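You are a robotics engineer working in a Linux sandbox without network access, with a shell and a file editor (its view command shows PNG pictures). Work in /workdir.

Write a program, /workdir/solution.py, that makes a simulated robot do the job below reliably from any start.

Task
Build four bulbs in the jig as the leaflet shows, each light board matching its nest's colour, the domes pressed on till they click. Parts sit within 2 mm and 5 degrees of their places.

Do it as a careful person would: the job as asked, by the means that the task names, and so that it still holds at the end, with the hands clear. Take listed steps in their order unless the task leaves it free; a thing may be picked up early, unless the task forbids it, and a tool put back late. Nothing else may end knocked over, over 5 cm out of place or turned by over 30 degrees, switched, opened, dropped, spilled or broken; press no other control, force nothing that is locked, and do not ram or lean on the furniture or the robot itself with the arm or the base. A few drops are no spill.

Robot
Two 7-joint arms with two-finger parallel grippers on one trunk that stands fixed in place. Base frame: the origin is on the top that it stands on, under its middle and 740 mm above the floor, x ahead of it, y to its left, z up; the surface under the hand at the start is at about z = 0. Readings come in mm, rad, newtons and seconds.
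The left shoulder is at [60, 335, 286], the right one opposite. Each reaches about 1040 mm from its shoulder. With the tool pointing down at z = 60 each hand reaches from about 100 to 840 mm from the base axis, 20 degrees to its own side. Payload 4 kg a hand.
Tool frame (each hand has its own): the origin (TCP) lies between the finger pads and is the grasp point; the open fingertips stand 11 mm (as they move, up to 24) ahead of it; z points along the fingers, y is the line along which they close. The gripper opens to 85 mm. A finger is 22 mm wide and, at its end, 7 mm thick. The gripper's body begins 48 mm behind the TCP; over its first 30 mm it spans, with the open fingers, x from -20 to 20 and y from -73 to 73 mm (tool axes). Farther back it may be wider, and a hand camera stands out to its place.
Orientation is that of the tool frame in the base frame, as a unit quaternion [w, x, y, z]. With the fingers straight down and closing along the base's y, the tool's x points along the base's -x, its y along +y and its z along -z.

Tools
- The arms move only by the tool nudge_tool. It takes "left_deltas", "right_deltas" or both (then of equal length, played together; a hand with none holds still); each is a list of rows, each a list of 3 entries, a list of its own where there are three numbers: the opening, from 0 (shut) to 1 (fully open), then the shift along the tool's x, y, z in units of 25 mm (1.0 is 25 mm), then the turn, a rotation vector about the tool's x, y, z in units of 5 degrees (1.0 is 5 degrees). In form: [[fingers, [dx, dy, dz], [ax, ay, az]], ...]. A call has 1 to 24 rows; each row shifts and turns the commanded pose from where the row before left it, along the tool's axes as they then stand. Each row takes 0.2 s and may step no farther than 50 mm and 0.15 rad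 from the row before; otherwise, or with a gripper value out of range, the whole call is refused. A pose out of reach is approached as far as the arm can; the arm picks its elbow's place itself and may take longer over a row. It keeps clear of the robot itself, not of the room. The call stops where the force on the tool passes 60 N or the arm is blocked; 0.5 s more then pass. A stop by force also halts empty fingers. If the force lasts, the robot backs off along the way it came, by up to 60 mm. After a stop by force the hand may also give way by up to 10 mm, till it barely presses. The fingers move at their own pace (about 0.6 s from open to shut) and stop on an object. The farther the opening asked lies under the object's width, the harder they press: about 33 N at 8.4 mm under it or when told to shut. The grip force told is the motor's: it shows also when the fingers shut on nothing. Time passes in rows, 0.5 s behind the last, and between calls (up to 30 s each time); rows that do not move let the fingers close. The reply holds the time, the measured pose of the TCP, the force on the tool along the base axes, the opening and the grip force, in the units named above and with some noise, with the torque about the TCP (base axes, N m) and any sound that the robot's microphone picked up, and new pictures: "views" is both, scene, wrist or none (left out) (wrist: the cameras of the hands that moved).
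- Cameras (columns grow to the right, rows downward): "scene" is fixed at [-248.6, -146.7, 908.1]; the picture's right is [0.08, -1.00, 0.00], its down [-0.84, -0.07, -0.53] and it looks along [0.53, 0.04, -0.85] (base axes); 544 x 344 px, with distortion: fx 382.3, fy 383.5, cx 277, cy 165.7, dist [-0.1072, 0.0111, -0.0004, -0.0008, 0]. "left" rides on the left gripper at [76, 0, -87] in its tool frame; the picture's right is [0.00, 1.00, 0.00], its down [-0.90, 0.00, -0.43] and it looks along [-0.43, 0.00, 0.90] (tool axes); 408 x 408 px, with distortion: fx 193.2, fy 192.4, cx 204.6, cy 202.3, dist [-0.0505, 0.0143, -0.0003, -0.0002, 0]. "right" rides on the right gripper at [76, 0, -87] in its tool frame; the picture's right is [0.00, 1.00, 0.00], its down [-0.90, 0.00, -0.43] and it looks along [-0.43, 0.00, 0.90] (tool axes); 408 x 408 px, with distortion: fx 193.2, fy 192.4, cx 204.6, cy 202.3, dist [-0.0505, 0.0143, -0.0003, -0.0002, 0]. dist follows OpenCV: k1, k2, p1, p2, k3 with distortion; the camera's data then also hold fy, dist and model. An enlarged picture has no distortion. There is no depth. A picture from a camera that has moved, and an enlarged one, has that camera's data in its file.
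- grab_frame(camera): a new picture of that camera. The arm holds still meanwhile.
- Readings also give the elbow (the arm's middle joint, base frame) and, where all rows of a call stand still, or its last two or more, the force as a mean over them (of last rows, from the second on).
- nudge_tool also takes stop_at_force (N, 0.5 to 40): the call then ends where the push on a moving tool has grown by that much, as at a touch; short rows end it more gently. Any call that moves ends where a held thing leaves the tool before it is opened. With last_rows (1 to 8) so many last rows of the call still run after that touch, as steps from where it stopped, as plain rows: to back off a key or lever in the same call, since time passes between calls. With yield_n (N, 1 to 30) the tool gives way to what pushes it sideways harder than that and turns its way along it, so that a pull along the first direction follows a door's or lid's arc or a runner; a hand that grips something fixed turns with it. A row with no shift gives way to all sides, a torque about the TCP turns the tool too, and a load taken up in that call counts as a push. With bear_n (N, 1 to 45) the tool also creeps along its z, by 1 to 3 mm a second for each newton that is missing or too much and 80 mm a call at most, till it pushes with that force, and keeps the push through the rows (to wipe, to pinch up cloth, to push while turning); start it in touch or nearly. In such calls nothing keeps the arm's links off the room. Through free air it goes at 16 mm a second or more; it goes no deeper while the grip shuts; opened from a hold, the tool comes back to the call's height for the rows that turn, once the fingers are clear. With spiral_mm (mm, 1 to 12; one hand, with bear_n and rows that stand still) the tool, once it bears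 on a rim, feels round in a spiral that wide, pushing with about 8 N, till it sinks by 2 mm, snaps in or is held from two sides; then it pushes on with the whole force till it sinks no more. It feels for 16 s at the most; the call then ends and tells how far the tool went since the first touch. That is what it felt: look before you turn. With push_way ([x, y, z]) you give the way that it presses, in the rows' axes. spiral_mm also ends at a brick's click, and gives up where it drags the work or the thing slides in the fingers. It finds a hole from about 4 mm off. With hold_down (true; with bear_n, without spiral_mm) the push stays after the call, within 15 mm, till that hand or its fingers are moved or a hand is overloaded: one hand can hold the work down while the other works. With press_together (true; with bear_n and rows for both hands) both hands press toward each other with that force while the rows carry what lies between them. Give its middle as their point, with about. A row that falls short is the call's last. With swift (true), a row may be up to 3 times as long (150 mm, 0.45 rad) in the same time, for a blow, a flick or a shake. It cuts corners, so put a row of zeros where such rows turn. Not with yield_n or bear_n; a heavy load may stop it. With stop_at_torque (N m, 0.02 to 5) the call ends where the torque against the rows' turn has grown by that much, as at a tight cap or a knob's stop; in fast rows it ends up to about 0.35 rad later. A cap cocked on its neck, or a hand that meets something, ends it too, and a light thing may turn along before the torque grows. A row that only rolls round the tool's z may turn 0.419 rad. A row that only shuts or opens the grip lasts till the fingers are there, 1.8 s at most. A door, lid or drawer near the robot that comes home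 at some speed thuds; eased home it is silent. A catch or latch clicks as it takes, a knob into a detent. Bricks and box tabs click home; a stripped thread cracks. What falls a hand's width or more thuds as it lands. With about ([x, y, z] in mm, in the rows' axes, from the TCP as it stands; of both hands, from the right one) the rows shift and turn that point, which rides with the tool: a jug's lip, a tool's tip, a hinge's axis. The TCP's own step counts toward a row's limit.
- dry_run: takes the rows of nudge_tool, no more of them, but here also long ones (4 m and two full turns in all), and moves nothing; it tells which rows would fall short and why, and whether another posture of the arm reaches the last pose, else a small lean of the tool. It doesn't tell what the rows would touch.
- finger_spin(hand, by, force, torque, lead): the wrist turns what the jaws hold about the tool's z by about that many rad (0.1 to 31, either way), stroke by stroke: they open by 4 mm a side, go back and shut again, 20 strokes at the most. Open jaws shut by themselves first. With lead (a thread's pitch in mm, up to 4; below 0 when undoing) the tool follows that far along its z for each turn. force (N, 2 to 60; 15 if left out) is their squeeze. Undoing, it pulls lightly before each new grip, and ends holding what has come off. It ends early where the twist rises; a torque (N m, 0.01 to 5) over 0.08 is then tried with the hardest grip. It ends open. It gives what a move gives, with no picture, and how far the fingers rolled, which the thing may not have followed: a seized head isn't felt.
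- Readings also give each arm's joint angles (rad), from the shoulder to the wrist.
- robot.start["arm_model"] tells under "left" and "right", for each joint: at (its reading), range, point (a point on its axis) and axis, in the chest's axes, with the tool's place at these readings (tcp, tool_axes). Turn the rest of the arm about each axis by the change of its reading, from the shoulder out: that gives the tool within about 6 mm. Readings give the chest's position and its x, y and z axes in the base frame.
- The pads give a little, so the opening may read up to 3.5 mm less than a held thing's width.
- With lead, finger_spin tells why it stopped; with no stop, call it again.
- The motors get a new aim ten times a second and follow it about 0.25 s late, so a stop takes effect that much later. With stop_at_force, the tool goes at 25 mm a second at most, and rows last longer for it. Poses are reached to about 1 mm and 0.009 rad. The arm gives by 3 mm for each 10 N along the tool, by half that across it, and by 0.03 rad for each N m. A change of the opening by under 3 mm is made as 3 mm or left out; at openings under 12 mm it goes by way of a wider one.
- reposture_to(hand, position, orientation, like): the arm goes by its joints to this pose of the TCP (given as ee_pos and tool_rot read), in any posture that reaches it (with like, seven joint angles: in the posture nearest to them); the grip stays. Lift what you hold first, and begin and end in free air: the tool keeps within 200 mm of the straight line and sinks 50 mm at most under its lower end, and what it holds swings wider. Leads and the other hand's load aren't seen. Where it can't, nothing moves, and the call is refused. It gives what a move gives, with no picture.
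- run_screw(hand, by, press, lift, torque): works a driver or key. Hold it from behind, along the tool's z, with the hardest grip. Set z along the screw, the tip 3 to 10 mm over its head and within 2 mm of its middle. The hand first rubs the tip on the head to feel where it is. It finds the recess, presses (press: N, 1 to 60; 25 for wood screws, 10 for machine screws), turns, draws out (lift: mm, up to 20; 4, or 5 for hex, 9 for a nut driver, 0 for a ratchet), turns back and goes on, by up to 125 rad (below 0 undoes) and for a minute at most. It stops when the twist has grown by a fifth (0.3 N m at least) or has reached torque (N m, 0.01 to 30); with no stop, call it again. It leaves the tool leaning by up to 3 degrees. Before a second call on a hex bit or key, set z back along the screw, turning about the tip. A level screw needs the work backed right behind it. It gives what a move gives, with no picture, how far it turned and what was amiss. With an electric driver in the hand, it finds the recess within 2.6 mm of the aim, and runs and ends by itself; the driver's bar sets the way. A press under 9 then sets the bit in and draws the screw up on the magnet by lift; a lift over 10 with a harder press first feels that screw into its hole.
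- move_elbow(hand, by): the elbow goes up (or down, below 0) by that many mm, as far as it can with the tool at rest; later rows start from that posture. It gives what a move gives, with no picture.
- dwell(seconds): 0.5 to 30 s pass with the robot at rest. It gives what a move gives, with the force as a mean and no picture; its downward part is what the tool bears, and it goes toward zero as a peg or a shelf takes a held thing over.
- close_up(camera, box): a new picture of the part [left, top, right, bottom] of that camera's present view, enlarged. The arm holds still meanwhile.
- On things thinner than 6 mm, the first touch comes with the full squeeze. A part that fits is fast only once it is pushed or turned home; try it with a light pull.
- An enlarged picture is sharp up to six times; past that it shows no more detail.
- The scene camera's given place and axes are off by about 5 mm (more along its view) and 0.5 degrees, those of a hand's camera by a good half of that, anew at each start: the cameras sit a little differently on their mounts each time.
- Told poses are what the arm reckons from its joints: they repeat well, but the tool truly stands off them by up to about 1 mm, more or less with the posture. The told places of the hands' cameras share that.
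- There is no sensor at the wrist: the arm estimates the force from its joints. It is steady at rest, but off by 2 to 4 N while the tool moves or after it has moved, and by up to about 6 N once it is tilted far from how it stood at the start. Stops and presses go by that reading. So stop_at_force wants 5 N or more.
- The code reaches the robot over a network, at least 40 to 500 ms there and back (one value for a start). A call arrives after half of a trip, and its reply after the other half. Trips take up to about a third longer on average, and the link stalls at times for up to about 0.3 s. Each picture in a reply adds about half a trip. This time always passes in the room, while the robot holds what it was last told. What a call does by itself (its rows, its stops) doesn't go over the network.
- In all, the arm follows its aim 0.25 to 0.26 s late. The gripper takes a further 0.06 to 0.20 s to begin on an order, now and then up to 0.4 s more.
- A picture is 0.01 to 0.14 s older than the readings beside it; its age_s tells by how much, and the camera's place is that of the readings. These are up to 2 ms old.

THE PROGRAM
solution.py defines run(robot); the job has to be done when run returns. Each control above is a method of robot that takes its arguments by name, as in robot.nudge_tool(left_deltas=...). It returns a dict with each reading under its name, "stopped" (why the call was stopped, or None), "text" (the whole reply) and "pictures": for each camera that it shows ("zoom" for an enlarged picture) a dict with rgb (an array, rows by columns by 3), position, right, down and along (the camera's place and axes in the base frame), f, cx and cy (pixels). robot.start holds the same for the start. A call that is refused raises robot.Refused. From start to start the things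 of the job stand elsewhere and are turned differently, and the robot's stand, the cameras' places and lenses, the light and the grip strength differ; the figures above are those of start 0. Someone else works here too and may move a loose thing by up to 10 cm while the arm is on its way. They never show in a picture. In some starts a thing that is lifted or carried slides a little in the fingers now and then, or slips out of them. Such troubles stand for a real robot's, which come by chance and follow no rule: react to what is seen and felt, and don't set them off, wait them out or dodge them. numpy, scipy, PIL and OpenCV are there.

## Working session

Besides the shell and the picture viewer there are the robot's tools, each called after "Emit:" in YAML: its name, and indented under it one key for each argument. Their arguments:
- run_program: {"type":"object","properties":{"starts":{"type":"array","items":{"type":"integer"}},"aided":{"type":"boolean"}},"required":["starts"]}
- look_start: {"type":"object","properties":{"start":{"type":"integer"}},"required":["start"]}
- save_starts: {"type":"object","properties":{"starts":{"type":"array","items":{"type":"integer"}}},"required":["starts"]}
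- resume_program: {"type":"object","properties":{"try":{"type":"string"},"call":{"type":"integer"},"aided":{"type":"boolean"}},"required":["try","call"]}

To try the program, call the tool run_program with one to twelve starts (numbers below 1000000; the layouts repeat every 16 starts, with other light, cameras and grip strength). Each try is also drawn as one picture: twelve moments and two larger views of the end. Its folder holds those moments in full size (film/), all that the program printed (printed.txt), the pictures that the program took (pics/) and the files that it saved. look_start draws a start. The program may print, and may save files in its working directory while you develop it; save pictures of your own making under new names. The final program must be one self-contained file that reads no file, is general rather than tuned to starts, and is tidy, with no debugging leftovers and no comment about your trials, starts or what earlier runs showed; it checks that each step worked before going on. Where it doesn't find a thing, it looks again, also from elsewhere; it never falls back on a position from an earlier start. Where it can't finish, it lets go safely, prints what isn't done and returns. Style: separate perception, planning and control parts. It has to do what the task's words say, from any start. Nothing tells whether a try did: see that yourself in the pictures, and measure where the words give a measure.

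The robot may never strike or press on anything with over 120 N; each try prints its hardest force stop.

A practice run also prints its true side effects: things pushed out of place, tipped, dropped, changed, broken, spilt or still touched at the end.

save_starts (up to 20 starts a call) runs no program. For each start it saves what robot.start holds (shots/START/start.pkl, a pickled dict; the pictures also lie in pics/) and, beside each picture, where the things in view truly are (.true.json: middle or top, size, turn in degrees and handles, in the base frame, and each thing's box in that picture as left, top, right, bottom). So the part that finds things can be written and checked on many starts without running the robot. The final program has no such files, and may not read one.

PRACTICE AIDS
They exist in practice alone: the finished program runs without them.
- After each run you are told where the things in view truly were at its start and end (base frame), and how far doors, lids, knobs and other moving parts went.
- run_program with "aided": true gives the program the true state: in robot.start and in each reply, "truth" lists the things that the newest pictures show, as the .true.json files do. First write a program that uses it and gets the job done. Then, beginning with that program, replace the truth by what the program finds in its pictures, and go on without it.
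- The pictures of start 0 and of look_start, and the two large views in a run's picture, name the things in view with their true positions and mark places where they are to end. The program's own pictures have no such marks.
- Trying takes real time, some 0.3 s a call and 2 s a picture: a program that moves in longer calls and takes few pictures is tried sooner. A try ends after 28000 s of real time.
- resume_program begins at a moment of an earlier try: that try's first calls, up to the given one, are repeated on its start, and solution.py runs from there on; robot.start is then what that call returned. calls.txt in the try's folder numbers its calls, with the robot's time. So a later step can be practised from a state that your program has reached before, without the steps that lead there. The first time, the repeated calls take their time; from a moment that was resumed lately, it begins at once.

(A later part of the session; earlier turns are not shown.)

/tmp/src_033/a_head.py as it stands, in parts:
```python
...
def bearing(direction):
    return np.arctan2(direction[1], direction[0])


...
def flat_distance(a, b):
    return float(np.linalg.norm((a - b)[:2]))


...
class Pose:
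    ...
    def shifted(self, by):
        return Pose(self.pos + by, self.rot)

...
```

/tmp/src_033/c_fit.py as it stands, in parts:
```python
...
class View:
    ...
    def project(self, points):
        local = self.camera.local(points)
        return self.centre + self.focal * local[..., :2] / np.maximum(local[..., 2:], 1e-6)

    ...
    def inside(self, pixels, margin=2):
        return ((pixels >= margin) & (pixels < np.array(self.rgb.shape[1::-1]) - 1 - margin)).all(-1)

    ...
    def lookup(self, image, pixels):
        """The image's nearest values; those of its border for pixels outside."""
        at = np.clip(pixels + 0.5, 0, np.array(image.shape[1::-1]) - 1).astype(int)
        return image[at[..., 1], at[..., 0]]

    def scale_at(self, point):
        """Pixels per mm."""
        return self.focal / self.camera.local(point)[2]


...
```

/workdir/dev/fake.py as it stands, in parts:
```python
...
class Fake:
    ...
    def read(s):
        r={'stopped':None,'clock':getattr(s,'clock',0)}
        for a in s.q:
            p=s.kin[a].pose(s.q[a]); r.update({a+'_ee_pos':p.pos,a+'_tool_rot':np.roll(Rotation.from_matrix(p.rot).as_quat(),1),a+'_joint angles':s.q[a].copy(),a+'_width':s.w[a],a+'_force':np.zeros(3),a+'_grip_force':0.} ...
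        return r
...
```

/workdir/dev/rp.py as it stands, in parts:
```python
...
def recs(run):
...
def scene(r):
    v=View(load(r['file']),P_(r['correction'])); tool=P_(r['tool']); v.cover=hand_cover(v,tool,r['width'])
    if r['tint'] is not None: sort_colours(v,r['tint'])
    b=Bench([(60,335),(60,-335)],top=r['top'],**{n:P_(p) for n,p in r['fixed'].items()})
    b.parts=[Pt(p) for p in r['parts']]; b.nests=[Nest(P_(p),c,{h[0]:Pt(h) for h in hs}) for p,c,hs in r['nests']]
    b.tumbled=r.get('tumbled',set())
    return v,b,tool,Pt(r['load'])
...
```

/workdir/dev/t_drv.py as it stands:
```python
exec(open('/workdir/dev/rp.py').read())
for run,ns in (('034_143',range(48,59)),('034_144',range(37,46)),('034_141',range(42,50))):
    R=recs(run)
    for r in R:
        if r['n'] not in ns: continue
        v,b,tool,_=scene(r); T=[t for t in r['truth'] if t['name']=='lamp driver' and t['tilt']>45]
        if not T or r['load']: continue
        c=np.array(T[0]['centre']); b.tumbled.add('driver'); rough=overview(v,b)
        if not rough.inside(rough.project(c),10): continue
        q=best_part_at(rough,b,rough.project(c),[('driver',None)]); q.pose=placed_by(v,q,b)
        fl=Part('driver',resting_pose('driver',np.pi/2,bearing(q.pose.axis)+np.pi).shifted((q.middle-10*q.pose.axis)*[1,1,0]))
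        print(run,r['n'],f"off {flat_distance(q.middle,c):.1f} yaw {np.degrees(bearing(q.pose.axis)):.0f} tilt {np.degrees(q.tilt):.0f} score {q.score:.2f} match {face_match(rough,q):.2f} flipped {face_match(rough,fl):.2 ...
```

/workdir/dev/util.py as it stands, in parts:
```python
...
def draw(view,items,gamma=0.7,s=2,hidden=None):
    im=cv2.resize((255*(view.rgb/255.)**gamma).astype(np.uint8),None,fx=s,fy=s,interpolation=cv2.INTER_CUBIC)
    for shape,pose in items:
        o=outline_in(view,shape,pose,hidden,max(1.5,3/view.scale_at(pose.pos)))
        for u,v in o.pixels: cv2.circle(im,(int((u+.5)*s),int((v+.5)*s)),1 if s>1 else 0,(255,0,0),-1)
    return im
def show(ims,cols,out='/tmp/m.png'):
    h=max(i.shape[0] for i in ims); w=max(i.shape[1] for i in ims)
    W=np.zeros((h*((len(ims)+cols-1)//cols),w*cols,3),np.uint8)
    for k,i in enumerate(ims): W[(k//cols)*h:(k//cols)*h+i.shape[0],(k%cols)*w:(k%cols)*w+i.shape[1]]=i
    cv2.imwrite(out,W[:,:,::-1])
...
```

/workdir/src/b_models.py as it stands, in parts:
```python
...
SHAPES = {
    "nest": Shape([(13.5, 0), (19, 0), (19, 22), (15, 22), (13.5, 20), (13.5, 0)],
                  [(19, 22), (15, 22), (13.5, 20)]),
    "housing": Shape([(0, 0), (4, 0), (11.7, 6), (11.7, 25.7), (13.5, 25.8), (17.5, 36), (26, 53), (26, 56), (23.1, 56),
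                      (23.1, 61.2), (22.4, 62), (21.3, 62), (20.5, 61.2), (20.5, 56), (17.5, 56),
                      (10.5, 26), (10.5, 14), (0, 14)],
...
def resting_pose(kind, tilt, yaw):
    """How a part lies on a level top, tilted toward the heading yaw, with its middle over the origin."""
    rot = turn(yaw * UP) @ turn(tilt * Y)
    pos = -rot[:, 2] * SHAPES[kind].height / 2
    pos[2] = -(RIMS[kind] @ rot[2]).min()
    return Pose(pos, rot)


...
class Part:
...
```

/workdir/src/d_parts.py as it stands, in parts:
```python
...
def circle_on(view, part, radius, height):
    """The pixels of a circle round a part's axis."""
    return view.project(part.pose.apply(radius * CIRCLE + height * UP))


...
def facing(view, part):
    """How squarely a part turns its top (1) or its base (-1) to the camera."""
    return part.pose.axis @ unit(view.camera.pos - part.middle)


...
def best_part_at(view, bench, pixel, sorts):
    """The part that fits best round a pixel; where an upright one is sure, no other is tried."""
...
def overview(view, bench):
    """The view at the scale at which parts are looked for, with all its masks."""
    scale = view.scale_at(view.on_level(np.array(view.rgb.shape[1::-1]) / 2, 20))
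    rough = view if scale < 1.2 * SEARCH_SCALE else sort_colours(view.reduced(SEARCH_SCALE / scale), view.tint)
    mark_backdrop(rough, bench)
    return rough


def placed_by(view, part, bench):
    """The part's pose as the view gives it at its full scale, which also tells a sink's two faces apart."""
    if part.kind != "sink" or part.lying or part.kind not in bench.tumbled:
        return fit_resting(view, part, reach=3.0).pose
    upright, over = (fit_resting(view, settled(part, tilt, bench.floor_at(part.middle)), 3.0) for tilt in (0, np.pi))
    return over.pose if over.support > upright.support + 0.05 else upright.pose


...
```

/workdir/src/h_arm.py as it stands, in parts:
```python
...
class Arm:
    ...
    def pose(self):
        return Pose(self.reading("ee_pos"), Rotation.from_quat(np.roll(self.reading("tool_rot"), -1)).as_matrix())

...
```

```bash
cd /workdir && cat src/a_head.py src/h_arm.py dev/z_dev.py dev/z_slip.py dev/resume.py dev/callno.sh dev/rp.py
```

```text
"""Builds four bulbs in the jig, step by step as the leaflet shows.

The file has five parts: models of the things, perception, planning, control and the job itself.
Lengths are in mm, angles in rad, forces in N; places are in the base frame unless said otherwise.
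"""
import itertools
from contextlib import suppress
from dataclasses import dataclass, field, replace
from functools import cached_property

import cv2
import numpy as np
from scipy.ndimage import binary_fill_holes
from scipy.optimize import least_squares
from scipy.sparse.csgraph import dijkstra
from scipy.spatial.transform import Rotation

# ======================================================================================
# Geometry
# ======================================================================================

X, Y, UP = np.eye(3)
TOOL_DOWN = np.diag([-1.0, 1.0, -1.0])


class Setback(Exception):
    """A step didn't work; the job goes on with another try."""


class Lost(Setback):
    """A part isn't where it was thought to be."""

    def __init__(self, part, message):
        super().__init__(message)
        self.part = part


class Dropped(Lost):
    """The fingers are empty, though they should hold a part."""


def unit(v):
    return v / np.maximum(np.linalg.norm(v, axis=-1, keepdims=True), 1e-12)


def wrap(angle):
    return (angle + np.pi) % (2 * np.pi) - np.pi


def turn(rotvec):
    return Rotation.from_rotvec(rotvec).as_matrix()


def heading(angle):
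    return np.array([np.cos(angle), np.sin(angle), 0.0])


def bearing(direction):
    return np.arctan2(direction[1], direction[0])


def angle_between(a, b):
    return float(np.arccos(np.clip(unit(a) @ unit(b), -1, 1)))


def turn_onto(a, b):
    """The smallest rotation that takes direction a to direction b."""
    return turn(unit(np.cross(a, b) + 1e-12 * X) * angle_between(a, b))


def tool_axes(yaw, pitch=0.0):
    """Tool axes for a hand whose camera looks toward the heading yaw; pitch lifts the fingertips that way."""
    return turn(yaw * UP) @ TOOL_DOWN @ turn(-pitch * Y)


def flat_distance(a, b):
    return float(np.linalg.norm((a - b)[:2]))


@dataclass
class Pose:
    """A frame: its origin, and its axes as the columns of rot."""
    pos: np.ndarray
    rot: np.ndarray

    def __matmul__(self, other):
        return Pose(self.apply(other.pos), self.rot @ other.rot)

    def apply(self, points):
        return points @ self.rot.T + self.pos

    def local(self, points):
        return (points - self.pos) @ self.rot

    def inverse(self):
        return Pose(-self.pos @ self.rot, self.rot.T)

    def shifted(self, by):
        return Pose(self.pos + by, self.rot)

    @property
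    def axis(self):
        return self.rot[:, 2]


def differ(a, b, distance, angle):
    """Whether two poses are farther apart, or more turned, than this."""
    return np.linalg.norm(a.pos - b.pos) > distance or Rotation.from_matrix(a.rot.T @ b.rot).magnitude() > angle


def standing(x, y, z=0.0, angle=0.0):
    return Pose(np.array([x, y, z], float), turn(angle * UP))


def grid(*axes):
    return np.stack(np.meshgrid(*axes), -1).reshape(-1, len(axes)).astype(float)


# ======================================================================================
# Control: one arm, its gripper and its camera
# ======================================================================================

class Arm:
    """Moves one arm, and keeps the pose that it was told to take (aim) beside the measured one."""
    ROW_SHIFT, ROW_TURN, ROWS = 30.0, 0.1, 24
    TOUCH, SQUEEZE = 8.0, 9.0

    def __init__(self, robot, side, readings):
        self.robot, self.side, self.readings = robot, side, readings
        self.kinematics = Kinematics(robot.start["arm_model"][side], np.array(readings["chest position"], float))
        self.aim = self.pose
        self.opening = FULL_OPENING
        self.lens = robot.start["pictures"][side]
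        self.mount = self.pose.inverse() @ camera_frame(self.lens)
        self.correction, self.tint, self.load, self.lost = None, None, None, None
        self.rest = self.tucked()

    def reading(self, name):
        return np.array(self.readings[f"{self.side}_{name}"], float)

    @property
    def pose(self):
        return Pose(self.reading("ee_pos"), Rotation.from_quat(np.roll(self.reading("tool_rot"), -1)).as_matrix())

    @property
    def joints(self):
        return self.reading("joint angles")

    @property
    def width(self):
        return float(self.reading("width"))

    @property
    def held(self):
        """The load where it is now, in the base frame."""
        return self.load and self.load.carried_by(self.pose)

    def tucked(self):
        """A posture with the upper arm upright and the hand drawn in, toward where it is now."""
        reach = self.pose.pos - self.kinematics.points[0]
        return np.append(self.kinematics.sense * bearing(reach), TUCKED[1:])

    def call(self, control, **arguments):
        try:
            reply = getattr(self.robot, control)(**arguments)
        except self.robot.Refused as refusal:
            raise Setback(f"{control} was refused: {refusal}") from refusal
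        self.readings.update(reply)
        return reply

    def rows_to(self, targets, step):
        rows, pose = [], self.aim
        for target in targets:
            shift = target.pos - pose.pos
            twist = Rotation.from_matrix(pose.rot.T @ target.rot).as_rotvec()
            count = max(1, int(np.ceil(max(np.linalg.norm(shift) / step, np.linalg.norm(twist) / self.ROW_TURN))))
            for i in range(count):
                along = shift @ pose.rot @ turn(twist * i / count) / count
                rows.append([self.opening / FULL_OPENING, (along / 25).tolist(),
                             (np.degrees(twist) / count / 5).tolist()])
            pose = target
        return rows

    def glide(self, *targets, step=ROW_SHIFT, **options):
        """Moves the tool in straight lines; returns the last reply."""
        rows = self.rows_to(targets, step)
        for first in range(0, len(rows), self.ROWS):
            reply = self.call("nudge_tool", **{f"{self.side}_deltas": rows[first:first + self.ROWS]}, **options)
            if reply["stopped"]:
                self.aim = self.pose
                break
        else:
            self.aim = targets[-1]
        self.check_load()
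        return reply

    def feel_to(self, *targets, step=5.0):
        """Glides until the tool touches something; returns whether it did."""
        return bool(self.glide(*targets, step=step, stop_at_force=self.TOUCH)["stopped"])

    def aim_for(self, pose):
        """The aim that brings the measured pose to this one, with the arm's present lag."""
        now = self.pose
        return Pose(pose.pos + self.aim.pos - now.pos, pose.rot @ now.rot.T @ self.aim.rot)

    def swing(self, joints, pose=None, splits=2):
        """Goes by the joints to a posture; pose is the exact tool pose there.

        If that is refused it goes in shorter stretches, and those at last by tool moves.
        """
        pose = pose or self.kinematics.pose(joints)
        try:
            reply = self.call("reposture_to", hand=self.side, position=pose.pos.tolist(), like=joints.tolist(),
                              orientation=np.roll(Rotation.from_matrix(pose.rot).as_quat(), 1).tolist())
        except Setback:
            note("  refused", self.joints, joints)
            if splits:
                self.swing((self.joints + joints) / 2, None, splits - 1)
                return self.swing(joints, pose, splits - 1)
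            reply = self.glide(*[self.kinematics.pose(via) for via in pieces(self.joints, joints, 0.08, 7)[:-1]], pose)
        arrived = not reply["stopped"] and not differ(self.pose, pose, 6, 0.06)
        self.aim = pose if arrived else self.pose
        self.check_load()
        if not arrived or self.kinematics.apart(self.joints, joints) > 80 or abs(self.joints[4] - joints[4]) > 0.8:
            raise Setback(f"the {self.side} arm didn't arrive: {reply['stopped']}")

    def set_opening(self, opening):
        if abs(opening - self.opening) > 0.5:
            self.opening = float(np.clip(opening, 0, FULL_OPENING))
            self.glide(self.aim)

    def grasp(self, part):
        """Shuts the fingers on a part that stands between them."""
        self.set_opening(hold_for(part, self.pose).width - self.SQUEEZE)
        self.load = as_load(part, self.pose)
        self.load.pose.pos[1] -= self.load.pose.apply(self.load.hold.pinch * UP)[1]
        self.check_load()

    def snatch(self, part):
        """Shuts the fingers on a part that may come between them any way round."""
        self.set_opening(0)
        if self.width > 3:
            self.load = replace(as_load(part, self.pose), hold=Hold(self.width, SHAPES[part.kind].height / 2))

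    def regrip(self):
        """Shuts the fingers after a load was lost, since it may only have turned and still hang between them."""
        if self.lost:
            part, self.lost = self.lost.carried_by(self.pose), None
            self.snatch(part)

    def release(self):
        """Opens the fingers; returns the part where it was let go."""
        part, width, self.load = self.held, self.load.hold.width, None
        self.set_opening(width + RELEASE_GAP)
        return part

    def check_load(self):
        """The fingers' opening tells whether the load is still between them."""
        if self.load and not -4.5 < self.width - self.load.hold.width < 2.5:
            part, self.lost, self.load = self.held, self.load, None
            raise Dropped(part, f"the {part.kind} isn't in the {self.side} hand; the opening is {self.width:.1f} mm")

    def picture(self, box):
        reply = self.call("close_up", camera=self.side, box=[int(round(v)) for v in box])
        view = View(reply["pictures"]["zoom"], self.correction)
        view.cover = hand_cover(view, self.pose, self.width)
        return view if self.tint is None else sort_colours(view, self.tint)

    def look_at(self, point, half):
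        """An enlarged picture of what lies within half mm of point."""
        local = (self.pose @ self.mount).local(point)
        size = self.lens["rgb"].shape[0]
        pixel = self.lens["f"] * local[:2] / local[2] + [self.lens["cx"], self.lens["cy"]]
        half = np.clip(self.lens["f"] * half / local[2], size / 12, size / 2)
        pixel = np.clip(pixel, half, size - half)
        return self.picture([*(pixel - half), *(pixel + half)])




DEV = {}
cv2.setNumThreads(1)
np.set_printoptions(precision=1, suppress=True, linewidth=200)
import time as _time, resource as _res
_T0 = _time.time()


def note(*a):
    job = DEV.get("job")
    line = f"{job.arms[0].readings['clock']:.0f} " + " ".join(str(x) for x in a) if job else ""
    with open("log.txt", "a") as f:
        f.write(line + "\n")
    if job and ("CRASH" in line or a[0] == "end"):
        print(line, sum("SETBACK" in l for l in open("log.txt")), "setbacks", f"[real {_time.time() - _T0:.0f}" + (f" cpu {_time.process_time():.0f} MB {_res.getrusage(0).ru_maxrss // 1024}]" if a[0] == "end" else "]"))


import pickle as _pickle
_picture = Arm.picture
_count = [0]


def _logged_picture(self, box):
    view = _picture(self, box)
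    _count[0] += 1
    pack = lambda p: p and (p.pos.copy(), p.rot.copy())
    part = lambda p: p and (p.kind, pack(p.pose), p.colour, p.score)
    b = DEV["job"].bench
    with open("views.pkl", "ab") as f:
        _pickle.dump(dict(n=_count[0], clock=self.readings["clock"], side=self.side, tool=pack(self.pose), width=self.width,
                          correction=pack(self.correction), tint=self.tint, load=part(self.load), told=pack(view.told),
                          parts=[part(p) for p in b.parts], top=b.top, truth=self.readings.get('truth'), tumbled=set(b.tumbled),
                          fixed={n: pack(getattr(b, n)) for n in ("leaflet", "wall", "jig", "tray")},
                          nests=[(pack(n.pose), n.colour, [part(p) for p in n.holds.values()]) for n in b.nests]), f)
    note(f"  pic {_count[0]}")
    return view


Arm.picture = _logged_picture


_swing, _grasp = Arm.swing, Arm.grasp
_slip = {"n": -1, "armed": False}


def _counted_grasp(self, part):
    if "rng" not in _slip:
        _slip["rng"] = np.random.default_rng(int(abs(self.robot.start["left_ee_pos"][0] * 1e3 + self.robot.start["right_ee_pos"][1] * 1e6)))
        _slip["at"] = set(_slip["rng"].choice(22, 3, replace=False).tolist())
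    _grasp(self, part)
    _slip["n"] += 1
    _slip["armed"] = _slip["n"] in _slip["at"]


def _slippy_swing(self, joints, pose=None, splits=2):
    if self.load and splits == 2 and _slip["armed"]:
        _slip["armed"] = False
        u = _slip["rng"].uniform(0.05, 0.9)
        _swing(self, self.joints + u * (joints - self.joints), None, 1)
        row = lambda w: [w / 85, [0, 0, 0], [0, 0, 0]]
        held = self.held
        note("SETBACK INJECT", held.kind, held.middle, f"u {u:.2f} jig", DEV["job"].bench.jig.local(held.middle))
        self.call("nudge_tool", **{f"{self.side}_deltas": [row(self.load.hold.width + 6), row(self.load.hold.width + 6), row(self.opening)]})
        return _swing(self, joints, pose, 1)
    return _swing(self, joints, pose, splits)


Arm.swing, Arm.grasp = _slippy_swing, _counted_grasp
"""usage: resume.py RUN PIC 'python lines run before the steps' -> solution.py that goes on from the state recorded at that picture"""
import sys,pickle,base64,subprocess
run,n=sys.argv[1],int(sys.argv[2]); R=[]
with open(f'/workdir/runs/{run.split("_")[0]}_start{run.split("_")[1]}/views.pkl','rb') as f:
    while True:
        try: R.append(pickle.load(f))
        except EOFError: break
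r=dict([x for x in R if x['n']==n][0],truth=None)
r['arms']={s:[(x['correction'],x['tint']) for x in R if x['side']==s and x['correction'] and x['tint'] is not None][-1:] for s in('left','right')}
if not r['arms']['left']: r['arms']['left']=[([x['correction'] for x in R if x['side']=='left'][-1],r['tint'])]
body='\n'.join('    '+l for l in sys.argv[3].split('\n'))
open('/tmp/z_resume.py','w').write(f'''

def run(robot):
    import base64
    r = _pickle.loads(base64.b64decode({base64.b64encode(pickle.dumps(r))!r}))
    robot.start["pictures"] = {{s: robot.grab_frame(camera=s)["pictures"][s] for s in ("left", "right")}}
    job = DEV["job"] = Job(robot)
    b = job.bench
    P_ = lambda p: p and Pose(*p)
    Pt = lambda p: p and Part(p[0], P_(p[1]), p[2], p[3])
    for k, p in r["fixed"].items():
        setattr(b, k, P_(p))
    b.top, b.parts, b.tumbled = r["top"], [Pt(p) for p in r["parts"]], set(r["tumbled"])
    b.nests = [Nest(P_(p), c, {{h[0]: Pt(h) for h in hs}}) for p, c, hs in r["nests"]]
    right, left = job.arms
    for arm in job.arms:
        c, arm.tint = r["arms"][arm.side][0]
        arm.correction, arm.rest, arm.opening = P_(c), job.planner.parking(arm), min(arm.width, 85)
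{body}
    note("end", [len(nest.holds) for nest in job.bench.nests])
    print("\\n".join(l[:110] for l in open("log.txt").read().splitlines() if " pic " not in l)[-2200:], [n.unchecked is not None for n in b.nests])
''')
print(subprocess.run(['/workdir/dev/build.sh','dev/z_dev.py','/tmp/z_resume.py'],capture_output=True,text=True))
#!/bin/bash
# usage: callno.sh 027_97 PIC -> number of the call that took that picture
grep close_up /workdir/runs/${1%_*}_start${1#*_}/calls.txt | sed -n "$2p"
exec(open('/workdir/dev/util.py').read())
def recs(run):
    d=glob.glob(f'/workdir/runs/{run.split("_")[0]}_start{run.split("_")[1]}')[0]; out=[]
    fs=sorted(glob.glob(d+'/pics/*zoom.png'),key=lambda s:int(s.split('/')[-1].split('_')[0]))
    with open(d+'/views.pkl','rb') as f:
        while True:
            try: r=pickle.load(f)
            except EOFError: break
            if r['n']<=len(fs): r['file']=fs[r['n']-1]; out.append(r)
    log=open(d+'/log.txt').read().split('\n')
    for r in out:
        i=[k for k,l in enumerate(log) if l.endswith(f'  pic {r["n"]}')][0]; r['next']=log[i+1]; r['prev']=log[i-1]
    return out
def P_(p): return p and Pose(*p)
def Pt(p): return p and Part(p[0],P_(p[1]),p[2],p[3])
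def scene(r):
    v=View(load(r['file']),P_(r['correction'])); tool=P_(r['tool']); v.cover=hand_cover(v,tool,r['width'])
    if r['tint'] is not None: sort_colours(v,r['tint'])
    b=Bench([(60,335),(60,-335)],top=r['top'],**{n:P_(p) for n,p in r['fixed'].items()})
    b.parts=[Pt(p) for p in r['parts']]; b.nests=[Nest(P_(p),c,{h[0]:Pt(h) for h in hs}) for p,c,hs in r['nests']]
    b.tumbled=r.get('tumbled',set())
    return v,b,tool,Pt(r['load'])
def survey_of(run):
    R=recs(run); q=[q for q in R if q['side']=='right' and q['correction']][0]; late=[r for r in R if r['nests']][0]
    S=[dict(r,correction=q['correction'],tint=q['tint'],fixed=late['fixed'],nests=late['nests'],top=late['top']) for r in R[:8]]
    return S,R
def all_runs(pat='0[12][0-9]_*'):
    return [d.split('/')[-1].replace('start','') for d in sorted(glob.glob('/workdir/runs/'+pat)) if glob.glob(d+'/views.pkl')]
NAMES={'bulb housing':('housing',None),'lamp driver':('driver',None),'heat sink':('sink',None),'orange light board':('board','orange'),'blue light board':('board','blue'),'bulb dome':('dome',None)}
```

```bash
cd /workdir && cat dev/util.py | head -60; grep -n "driver" src/b_models.py; OMP_NUM_THREADS=1 timeout 500 python3 dev/t_drv.py
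```

```text
import sys,glob,json,pickle,time
sys.path.insert(0,'/workdir/dev')
for _f in sorted(glob.glob('/workdir/src/*.py')): exec(compile(open(_f).read(),_f,'exec'))
from cam import load
np.set_printoptions(precision=2,suppress=True,linewidth=160)
def draw(view,items,gamma=0.7,s=2,hidden=None):
    im=cv2.resize((255*(view.rgb/255.)**gamma).astype(np.uint8),None,fx=s,fy=s,interpolation=cv2.INTER_CUBIC)
    for shape,pose in items:
        o=outline_in(view,shape,pose,hidden,max(1.5,3/view.scale_at(pose.pos)))
        for u,v in o.pixels: cv2.circle(im,(int((u+.5)*s),int((v+.5)*s)),1 if s>1 else 0,(255,0,0),-1)
    return im
def show(ims,cols,out='/tmp/m.png'):
    h=max(i.shape[0] for i in ims); w=max(i.shape[1] for i in ims)
    W=np.zeros((h*((len(ims)+cols-1)//cols),w*cols,3),np.uint8)
    for k,i in enumerate(ims): W[(k//cols)*h:(k//cols)*h+i.shape[0],(k%cols)*w:(k%cols)*w+i.shape[1]]=i
    cv2.imwrite(out,W[:,:,::-1])
def note(*a): print(*a)
77:    "driver": Shape([(0, 0), (7.7, 0), (9.8, 2.2), (9.8, 29.3), (8.6, 30), (8.6, 39), (0, 39)], [(9.8, 29.3)], 29.5),
86:SUPPLIED_TILTS = {"housing": (0, 63, 74), "driver": (0,), "sink": (0,), "board": (0,), "dome": (0,)}
87:RESTING_TILTS = {"housing": (0, 63, 74, 180), "driver": (0, 90), "sink": (0, 90, 180), "board": (0, 133, 180),
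205:        return to_cylinder(local, shape.radius, 0, shape.height + (self.kind == "driver"))
034_143 48 off 8.4 yaw 24 tilt 90 score 0.52 match 1.00 flipped 0.30
034_143 49 off 1.1 yaw -156 tilt 90 score 0.60 match 1.00 flipped 0.30
034_143 50 off 1.4 yaw -106 tilt 90 score 0.59 match 1.00 flipped 0.51
034_143 51 off 0.8 yaw -136 tilt 90 score 0.63 match 1.00 flipped 0.30
034_143 52 off 0.4 yaw -150 tilt 90 score 0.63 match 1.00 flipped 0.30
034_143 53 off 0.4 yaw -136 tilt 90 score 0.59 match 1.00 flipped 0.30
034_143 54 off 9.2 yaw 15 tilt 90 score 0.52 match 1.00 flipped 0.54
034_143 55 off 0.5 yaw -165 tilt 90 score 0.62 match 1.00 flipped 0.30
034_143 56 off 9.5 yaw 15 tilt 90 score 0.54 match 1.00 flipped 0.36
034_143 57 off 0.8 yaw -166 tilt 90 score 0.53 match 1.00 flipped 0.30
034_143 58 off 1.1 yaw -164 tilt 90 score 0.56 match 0.99 flipped 0.30
034_144 37 off 0.4 yaw -98 tilt 90 score 0.57 match 1.00 flipped 0.30
034_144 38 off 7.5 yaw 83 tilt 90 score 0.51 match 1.00 flipped 0.37
034_144 39 off 0.6 yaw -98 tilt 90 score 0.55 match 1.00 flipped 0.30
034_144 40 off 7.0 yaw 83 tilt 90 score 0.52 match 1.00 flipped 0.45
034_144 41 off 0.7 yaw -96 tilt 90 score 0.45 match 0.91 flipped 0.48
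034_144 42 off 0.7 yaw -43 tilt 90 score 0.50 match 1.00 flipped 0.30
034_144 43 off 7.7 yaw 134 tilt 90 score 0.52 match 1.00 flipped 0.36
034_144 44 off 1.0 yaw -45 tilt 90 score 0.53 match 1.00 flipped 0.30
034_144 45 off 7.5 yaw 134 tilt 90 score 0.50 match 1.00 flipped 0.30
034_141 42 off 2.0 yaw 109 tilt 90 score 0.56 match 1.00 flipped 0.43
034_141 47 off 1.0 yaw 110 tilt 90 score 0.55 match 1.00 flipped 0.33
```

```bash
cd /workdir && cat > dev/t_drv2.py <<'E'
exec(open('/workdir/dev/rp.py').read())
ims=[]
for run,ns in (('034_143',(48,49,54,55)),('034_144',(37,38,43,44))):
    R=recs(run)
    for r in R:
        if r['n'] not in ns: continue
        v,b,tool,_=scene(r); T=[t for t in r['truth'] if t['name']=='lamp driver' and t['tilt']>45]
        c=np.array(T[0]['centre']); b.tumbled.add('driver'); rough=overview(v,b)
        q=best_part_at(rough,b,rough.project(c),[('driver',None)]); q.pose=placed_by(v,q,b)
        im=draw(v,[(SHAPES['driver'],q.pose)],s=2); u,w=(v.project(c)*2).astype(int); h=int(2*32*v.scale_at(c))
        cv2.circle(im,(int(u),int(w)),3,(0,255,0),-1)
        im=np.pad(im,((h,h),(h,h),(0,0)))[w:w+2*h,u:u+2*h]; ims.append(cv2.resize(im,(300,300)))
        print(run,r['n'],T[0])
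show(ims,4)
E
OMP_NUM_THREADS=1 timeout 500 python3 dev/t_drv2.py | cut -c1-250
```

```text
034_143 48 {'name': 'lamp driver', 'centre': [335.0, -255.0, 10.0], 'size': [20.0, 20.0, 40.0], 'yaw': -65.0, 'tilt': 90, 'foot_top_z': [-2.0, 22.0]}
034_143 49 {'name': 'lamp driver', 'centre': [335.0, -255.0, 10.0], 'size': [20.0, 20.0, 40.0], 'yaw': -65.0, 'tilt': 90, 'foot_top_z': [-2.0, 22.0]}
034_143 54 {'name': 'lamp driver', 'centre': [202.0, -108.0, 10.0], 'size': [20.0, 20.0, 40.0], 'yaw': 105.0, 'tilt': 90, 'foot_top_z': [-1.0, 21.0]}
034_143 55 {'name': 'lamp driver', 'centre': [202.0, -108.0, 10.0], 'size': [20.0, 20.0, 40.0], 'yaw': 105.0, 'tilt': 90, 'foot_top_z': [-1.0, 21.0]}
034_144 37 {'name': 'lamp driver', 'centre': [320.0, -286.0, 10.0], 'size': [20.0, 20.0, 40.0], 'yaw': -8.0, 'tilt': 90, 'foot_top_z': [0.0, 20.0]}
034_144 38 {'name': 'lamp driver', 'centre': [320.0, -286.0, 10.0], 'size': [20.0, 20.0, 40.0], 'yaw': -8.0, 'tilt': 90, 'foot_top_z': [0.0, 20.0]}
034_144 43 {'name': 'lamp driver', 'centre': [208.0, -99.0, 10.0], 'size': [20.0, 20.0, 40.0], 'yaw': 45.0, 'tilt': 90, 'foot_top_z': [-2.0, 21.0]}
034_144 44 {'name': 'lamp driver', 'centre': [208.0, -99.0, 10.0], 'size': [20.0, 20.0, 40.0], 'yaw': 45.0, 'tilt': 90, 'foot_top_z': [-2.0, 21.0]}
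```

View /tmp/m.png

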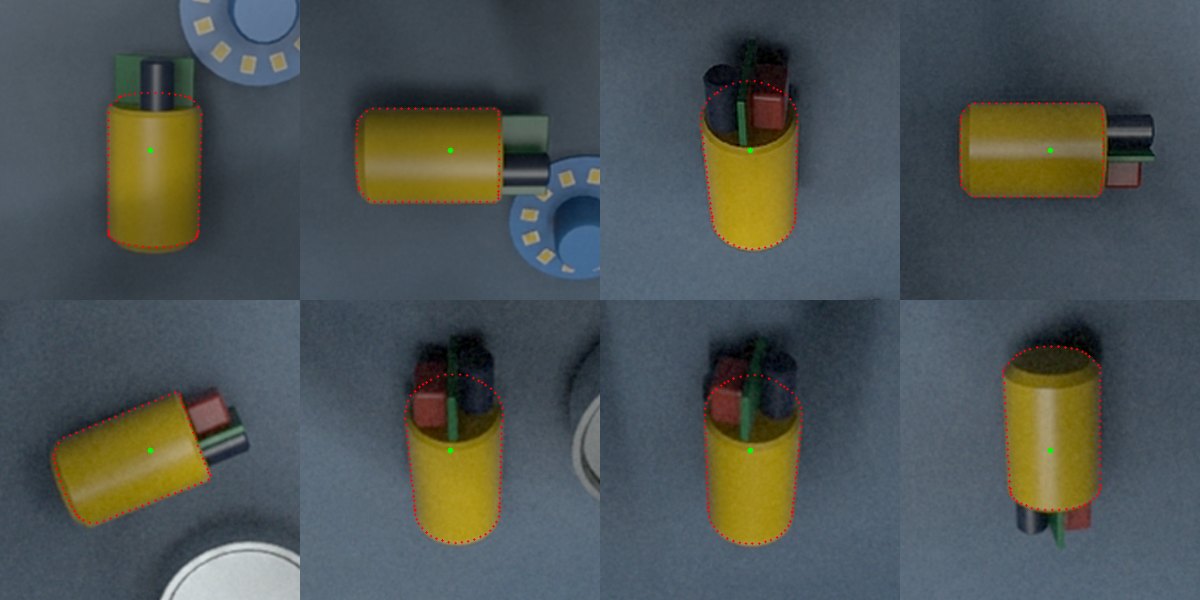

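```bash
cd /workdir && grep -n "def sort_colours" -A32 src/*.py | cut -d- -f3- | cut -c1-130; cat > dev/t_drv3.py <<'E'
exec(open('/workdir/dev/rp.py').read())
ims=[]
for run,ns in (('034_143',range(48,59)),('034_144',range(37,46)),('034_141',range(42,50))):
    R=recs(run)
    for r in R:
        if r['n'] not in ns: continue
        v,b,tool,_=scene(r); T=[t for t in r['truth'] if t['name']=='lamp driver' and t['tilt']>45]
        if not T or r['load']: continue
        c=np.array(T[0]['centre']); b.tumbled.add('driver'); rough=overview(v,b)
        if not rough.inside(rough.project(c),10): continue
        q=best_part_at(rough,b,rough.project(c),[('driver',None)]); q.pose=placed_by(v,q,b)
        if flat_distance(q.middle,c)>4: q=Part('driver',resting_pose('driver',np.pi/2,bearing(q.pose.axis)+np.pi).shifted(c*[1,1,0]))
        m=rough.masks; other=(1-m['bare'])*(1-m['warm'])
        f=lambda M,hs:np.mean([rough.lookup(M,circle_on(rough,q,rr,h)).mean() for h in hs for rr in(3,6)])
        print(run,r['n'],f"facing {facing(rough,q):.2f} other top {f(other,(34,37)):.2f} base {f(other,(-4.5,-7.5)):.2f} | warm top {f(m['warm'],(34,37)):.2f} base {f(m['warm'],(-4.5,-7.5)):.2f} | bright {f(rough.brightness,(34,37)):.2f} {f(rough.brightness,(-4.5,-7.5)):.2f}")
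E
OMP_NUM_THREADS=1 timeout 500 python3 dev/t_drv3.py | cut -c1-250
```

```text
src/d_bench.py:18:def sort_colours(view, tint):
    """Gives a view its masks: for each class of colour, how far each pixel belongs to it, from 0 to 1."""
    def over(values, threshold, width):
        return np.clip((values - threshold) / width + 0.5, 0, 1)

    warmth, greenness, brightness = chroma(view)
    warmth = warmth - tint
    table = over(-np.abs(warmth - 0.02), -0.18, 0.08)
    sums = cv2.GaussianBlur(cv2.resize(np.dstack([table * brightness, table]), (32, 32), interpolation=cv2.INTER_AREA),
                            (0, 0), 3.0)
    level = (sums[..., 0] + 1e-3 * np.median(brightness)) / (sums[..., 1] + 1e-3)
    brightness = brightness - cv2.resize(level, brightness.shape[::-1])
    slope = np.sqrt(view.tensor[..., 0] + view.tensor[..., 2])
    busy = over(cv2.GaussianBlur(slope, (0, 0), 1.5), 0.025 + 0.4 * view.grain, 0.015)
    table *= (1 - over(brightness, 0.4, 0.2)) * (1 - busy * over(brightness, 0.03, 0.1))
    grey = np.maximum(over(warmth, 0.2, 0.08), over(brightness, 0.55, 0.2) * over(warmth, 0.05, 0.1))
    grey *= over(-warmth, -0.85, 0.15)
    light = grey * over(brightness, -0.05, 0.3)
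    view.tint, view.brightness = tint, brightness
    view.masks = {
        "table": table,
        "grey": grey,
        "light": light,
        "dark": grey * over(-brightness, 0.1, 0.2),
        "plain": light * over(-slope, -0.03 - 0.6 * view.grain, 0.02),
        "warm": over(warmth, 0.65, 0.3),
        "orange": over(warmth, 0.7, 0.3) * over(0.25 * (warmth + tint) - greenness, 0.0, 0.1),
        "blue": over(-warmth, -0.02, 0.15) * over(brightness, -0.25, 0.2) * (1 - table),
    }
    view.masks["coloured"] = np.maximum(view.masks["orange"], view.masks["blue"])
    return view


034_143 48 facing 0.22 other top 0.14 base 0.12 | warm top 0.00 base 0.14 | bright -0.43 -0.17
034_143 49 facing 0.01 other top 0.56 base 0.00 | warm top 0.00 base 0.00 | bright -0.25 -0.02
034_143 50 facing -0.01 other top 0.25 base 0.00 | warm top 0.00 base 0.00 | bright -0.71 -0.07
034_143 51 facing 0.01 other top 0.59 base 0.00 | warm top 0.00 base 0.00 | bright -0.10 -0.50
034_143 52 facing 0.01 other top 0.67 base 0.00 | warm top 0.00 base 0.00 | bright -0.19 -0.17
034_143 53 facing 0.00 other top 0.48 base 0.00 | warm top 0.00 base 0.00 | bright -0.61 -0.60
034_143 54 facing 0.68 other top 0.28 base 0.11 | warm top 0.37 base 0.89 | bright -1.21 0.12
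034_143 55 facing -0.05 other top 0.53 base 0.00 | warm top 0.10 base 0.00 | bright -0.44 -0.08
034_143 56 facing 0.68 other top 0.22 base 0.09 | warm top 0.34 base 0.91 | bright -1.19 0.11
034_143 57 facing -0.26 other top 0.31 base 0.00 | warm top 0.63 base 0.00 | bright -0.28 -0.20
034_143 58 facing 0.19 other top 0.40 base 0.21 | warm top 0.38 base 0.13 | bright -0.28 0.04
034_144 37 facing 0.07 other top 0.39 base 0.03 | warm top 0.52 base 0.00 | bright -0.09 -0.28
034_144 38 facing 0.69 other top 0.15 base 0.16 | warm top 0.47 base 0.79 | bright -0.94 0.03
034_144 39 facing -0.14 other top 0.58 base 0.00 | warm top 0.34 base 0.00 | bright -0.08 -0.27
034_144 40 facing 0.82 other top 0.28 base 0.07 | warm top 0.46 base 0.93 | bright -0.97 0.11
034_144 41 facing 0.27 other top 0.29 base 0.17 | warm top 0.31 base 0.17 | bright -0.51 -0.04
034_144 42 facing -0.25 other top 0.32 base 0.00 | warm top 0.50 base 0.00 | bright -0.67 -0.51
034_144 43 facing 0.69 other top 0.20 base 0.16 | warm top 0.34 base 0.81 | bright -0.88 0.06
034_144 44 facing -0.44 other top 0.14 base 0.13 | warm top 0.74 base 0.07 | bright -0.22 -0.78
034_144 45 facing 0.68 other top 0.17 base 0.20 | warm top 0.36 base 0.77 | bright -0.86 0.06
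034_141 42 facing 0.05 other top 0.40 base 0.00 | warm top 0.13 base 0.00 | bright -0.99 -0.08
034_141 47 facing 0.09 other top 0.66 base 0.02 | warm top 0.10 base 0.00 | bright -0.78 0.00
```

```bash
cd /workdir && grep -n "class View" -A62 src/c_fit.py | cut -d- -f2- | cut -c1-125 | sed -n 1,75p; sed -i 's/^        print(run.*$/        g=lambda hs:np.mean([rough.strength(np.sqrt(rough.lookup(rough.tensor,circle_on(rough,q,rr,h))[:,[0,2]].sum(1))).mean() for h in hs for rr in(2,5)]); print(run,r["n"],f"facing {facing(rough,q):.2f} edges top {g((35,)):.2f} base {g((-5.5,)):.2f}  two {g((34,37)):.2f} {g((-4.5,-7.5)):.2f}")/' dev/t_drv3.py; OMP_NUM_THREADS=1 timeout 500 python3 dev/t_drv3.py | cut -c1-250
```

```text
5:class View:
    """An enlarged (distortion-free) picture, with the camera's told and corrected frames."""
    DIRECTIONS = 12

    def __init__(self, picture, correction=None):
        self.picture = picture
        self.rgb = np.asarray(picture["rgb"])
        self.focal = float(picture["f"])
        self.centre = np.array([picture["cx"], picture["cy"]], float)
        self.told = camera_frame(picture)
        self.camera = self.told @ correction if correction else self.told
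        self.cover, self.tint, self.brightness, self.masks = None, None, None, {}
        log = cv2.GaussianBlur(np.log(self.rgb.astype(np.float32) + 12), (0, 0), 0.9)
        gx, gy = (cv2.Sobel(log, cv2.CV_32F, *d, scale=1 / 8) for d in ((1, 0), (0, 1)))
        self.tensor = np.stack([(gx * gx).mean(2), (gx * gy).mean(2), (gy * gy).mean(2)], 2)
        self.grain = max(0.012, 3 * float(np.sqrt(np.median(self.tensor[..., 0] + self.tensor[..., 2]))))

    def reduced(self, factor):
        """The same view with fewer pixels."""
        size = round(self.rgb.shape[0] * factor)
        factor = size / self.rgb.shape[0]
        cx, cy = (self.centre + 0.5) * factor - 0.5
        rgb = cv2.resize(self.rgb, (size, round(self.rgb.shape[1] * factor)), interpolation=cv2.INTER_AREA)
        view = View({**self.picture, "rgb": rgb, "f": self.focal * factor, "cx": cx, "cy": cy})
        view.camera, view.cover = self.camera, self.cover
        return view

    @cached_property
    def ridges(self):
        """For each direction of edge, how plainly one runs through each pixel, from 0 to 255."""
        maps = np.zeros((self.DIRECTIONS, *self.rgb.shape[:2]), np.uint8)
        for k, angle in enumerate(np.arange(self.DIRECTIONS) * np.pi / self.DIRECTIONS):
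            contrast = self.contrast(self.tensor, np.cos(angle), np.sin(angle))
            ridge = cv2.morphologyEx(contrast, cv2.MORPH_TOPHAT, np.ones((9, 9)))
            maps[k, 1:-1, 1:-1] = (255 * ridge / (cv2.dilate(ridge, np.ones((3, 3))) + self.grain))[1:-1, 1:-1]
        return maps

    @staticmethod
    def contrast(tensor, nx, ny):
        """The contrast of an edge with the normal (nx, ny)."""
        across = tensor[..., 0] * nx * nx + 2 * tensor[..., 1] * nx * ny + tensor[..., 2] * ny * ny
        along = tensor[..., 0] + tensor[..., 2] - across
        return np.maximum(np.sqrt(np.maximum(across, 0)) - np.sqrt(np.maximum(along, 0)), 0).astype(np.float32)

    def strength(self, contrast):
        """How plain an edge of this contrast is, from 0 to 1."""
        return contrast / (contrast + self.grain)

    def project(self, points):
        local = self.camera.local(points)
        return self.centre + self.focal * local[..., :2] / np.maximum(local[..., 2:], 1e-6)

    def ray(self, pixels):
        plane = (np.asarray(pixels, float) - self.centre) / self.focal
        return np.concatenate([plane, np.ones_like(plane[..., :1])], -1) @ self.camera.rot.T

    def on_level(self, pixels, height):
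        ray = self.ray(pixels)
        return self.camera.pos + ray * (height - self.camera.pos[2]) / np.minimum(ray[..., 2:], -1e-6)

    def inside(self, pixels, margin=2):
        return ((pixels >= margin) & (pixels < np.array(self.rgb.shape[1::-1]) - 1 - margin)).all(-1)

034_143 48 facing 0.22 edges top 0.79 base 0.47  two 0.80 0.46
034_143 49 facing 0.01 edges top 0.86 base 0.38  two 0.86 0.37
034_143 50 facing -0.01 edges top 0.85 base 0.53  two 0.86 0.55
034_143 51 facing 0.01 edges top 0.84 base 0.79  two 0.85 0.74
034_143 52 facing 0.01 edges top 0.86 base 0.56  two 0.86 0.49
034_143 53 facing 0.00 edges top 0.88 base 0.83  two 0.88 0.75
034_143 54 facing 0.68 edges top 0.71 base 0.58  two 0.71 0.60
034_143 55 facing -0.05 edges top 0.82 base 0.22  two 0.85 0.31
034_143 56 facing 0.68 edges top 0.68 base 0.52  two 0.68 0.55
034_143 57 facing -0.26 edges top 0.84 base 0.54  two 0.85 0.48
034_143 58 facing 0.19 edges top 0.85 base 0.43  two 0.82 0.44
034_144 37 facing 0.07 edges top 0.83 base 0.60  two 0.85 0.63
034_144 38 facing 0.69 edges top 0.75 base 0.60  two 0.74 0.63
034_144 39 facing -0.14 edges top 0.69 base 0.42  two 0.72 0.46
034_144 40 facing 0.82 edges top 0.76 base 0.56  two 0.77 0.57
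034_144 41 facing 0.27 edges top 0.80 base 0.59  two 0.78 0.57
034_144 42 facing -0.25 edges top 0.83 base 0.76  two 0.84 0.68
034_144 43 facing 0.69 edges top 0.76 base 0.67  two 0.75 0.68
034_144 44 facing -0.44 edges top 0.86 base 0.84  two 0.85 0.82
034_144 45 facing 0.68 edges top 0.76 base 0.67  two 0.75 0.68
034_141 42 facing 0.05 edges top 0.86 base 0.42  two 0.88 0.42
034_141 47 facing 0.09 edges top 0.81 base 0.23  two 0.81 0.28
```

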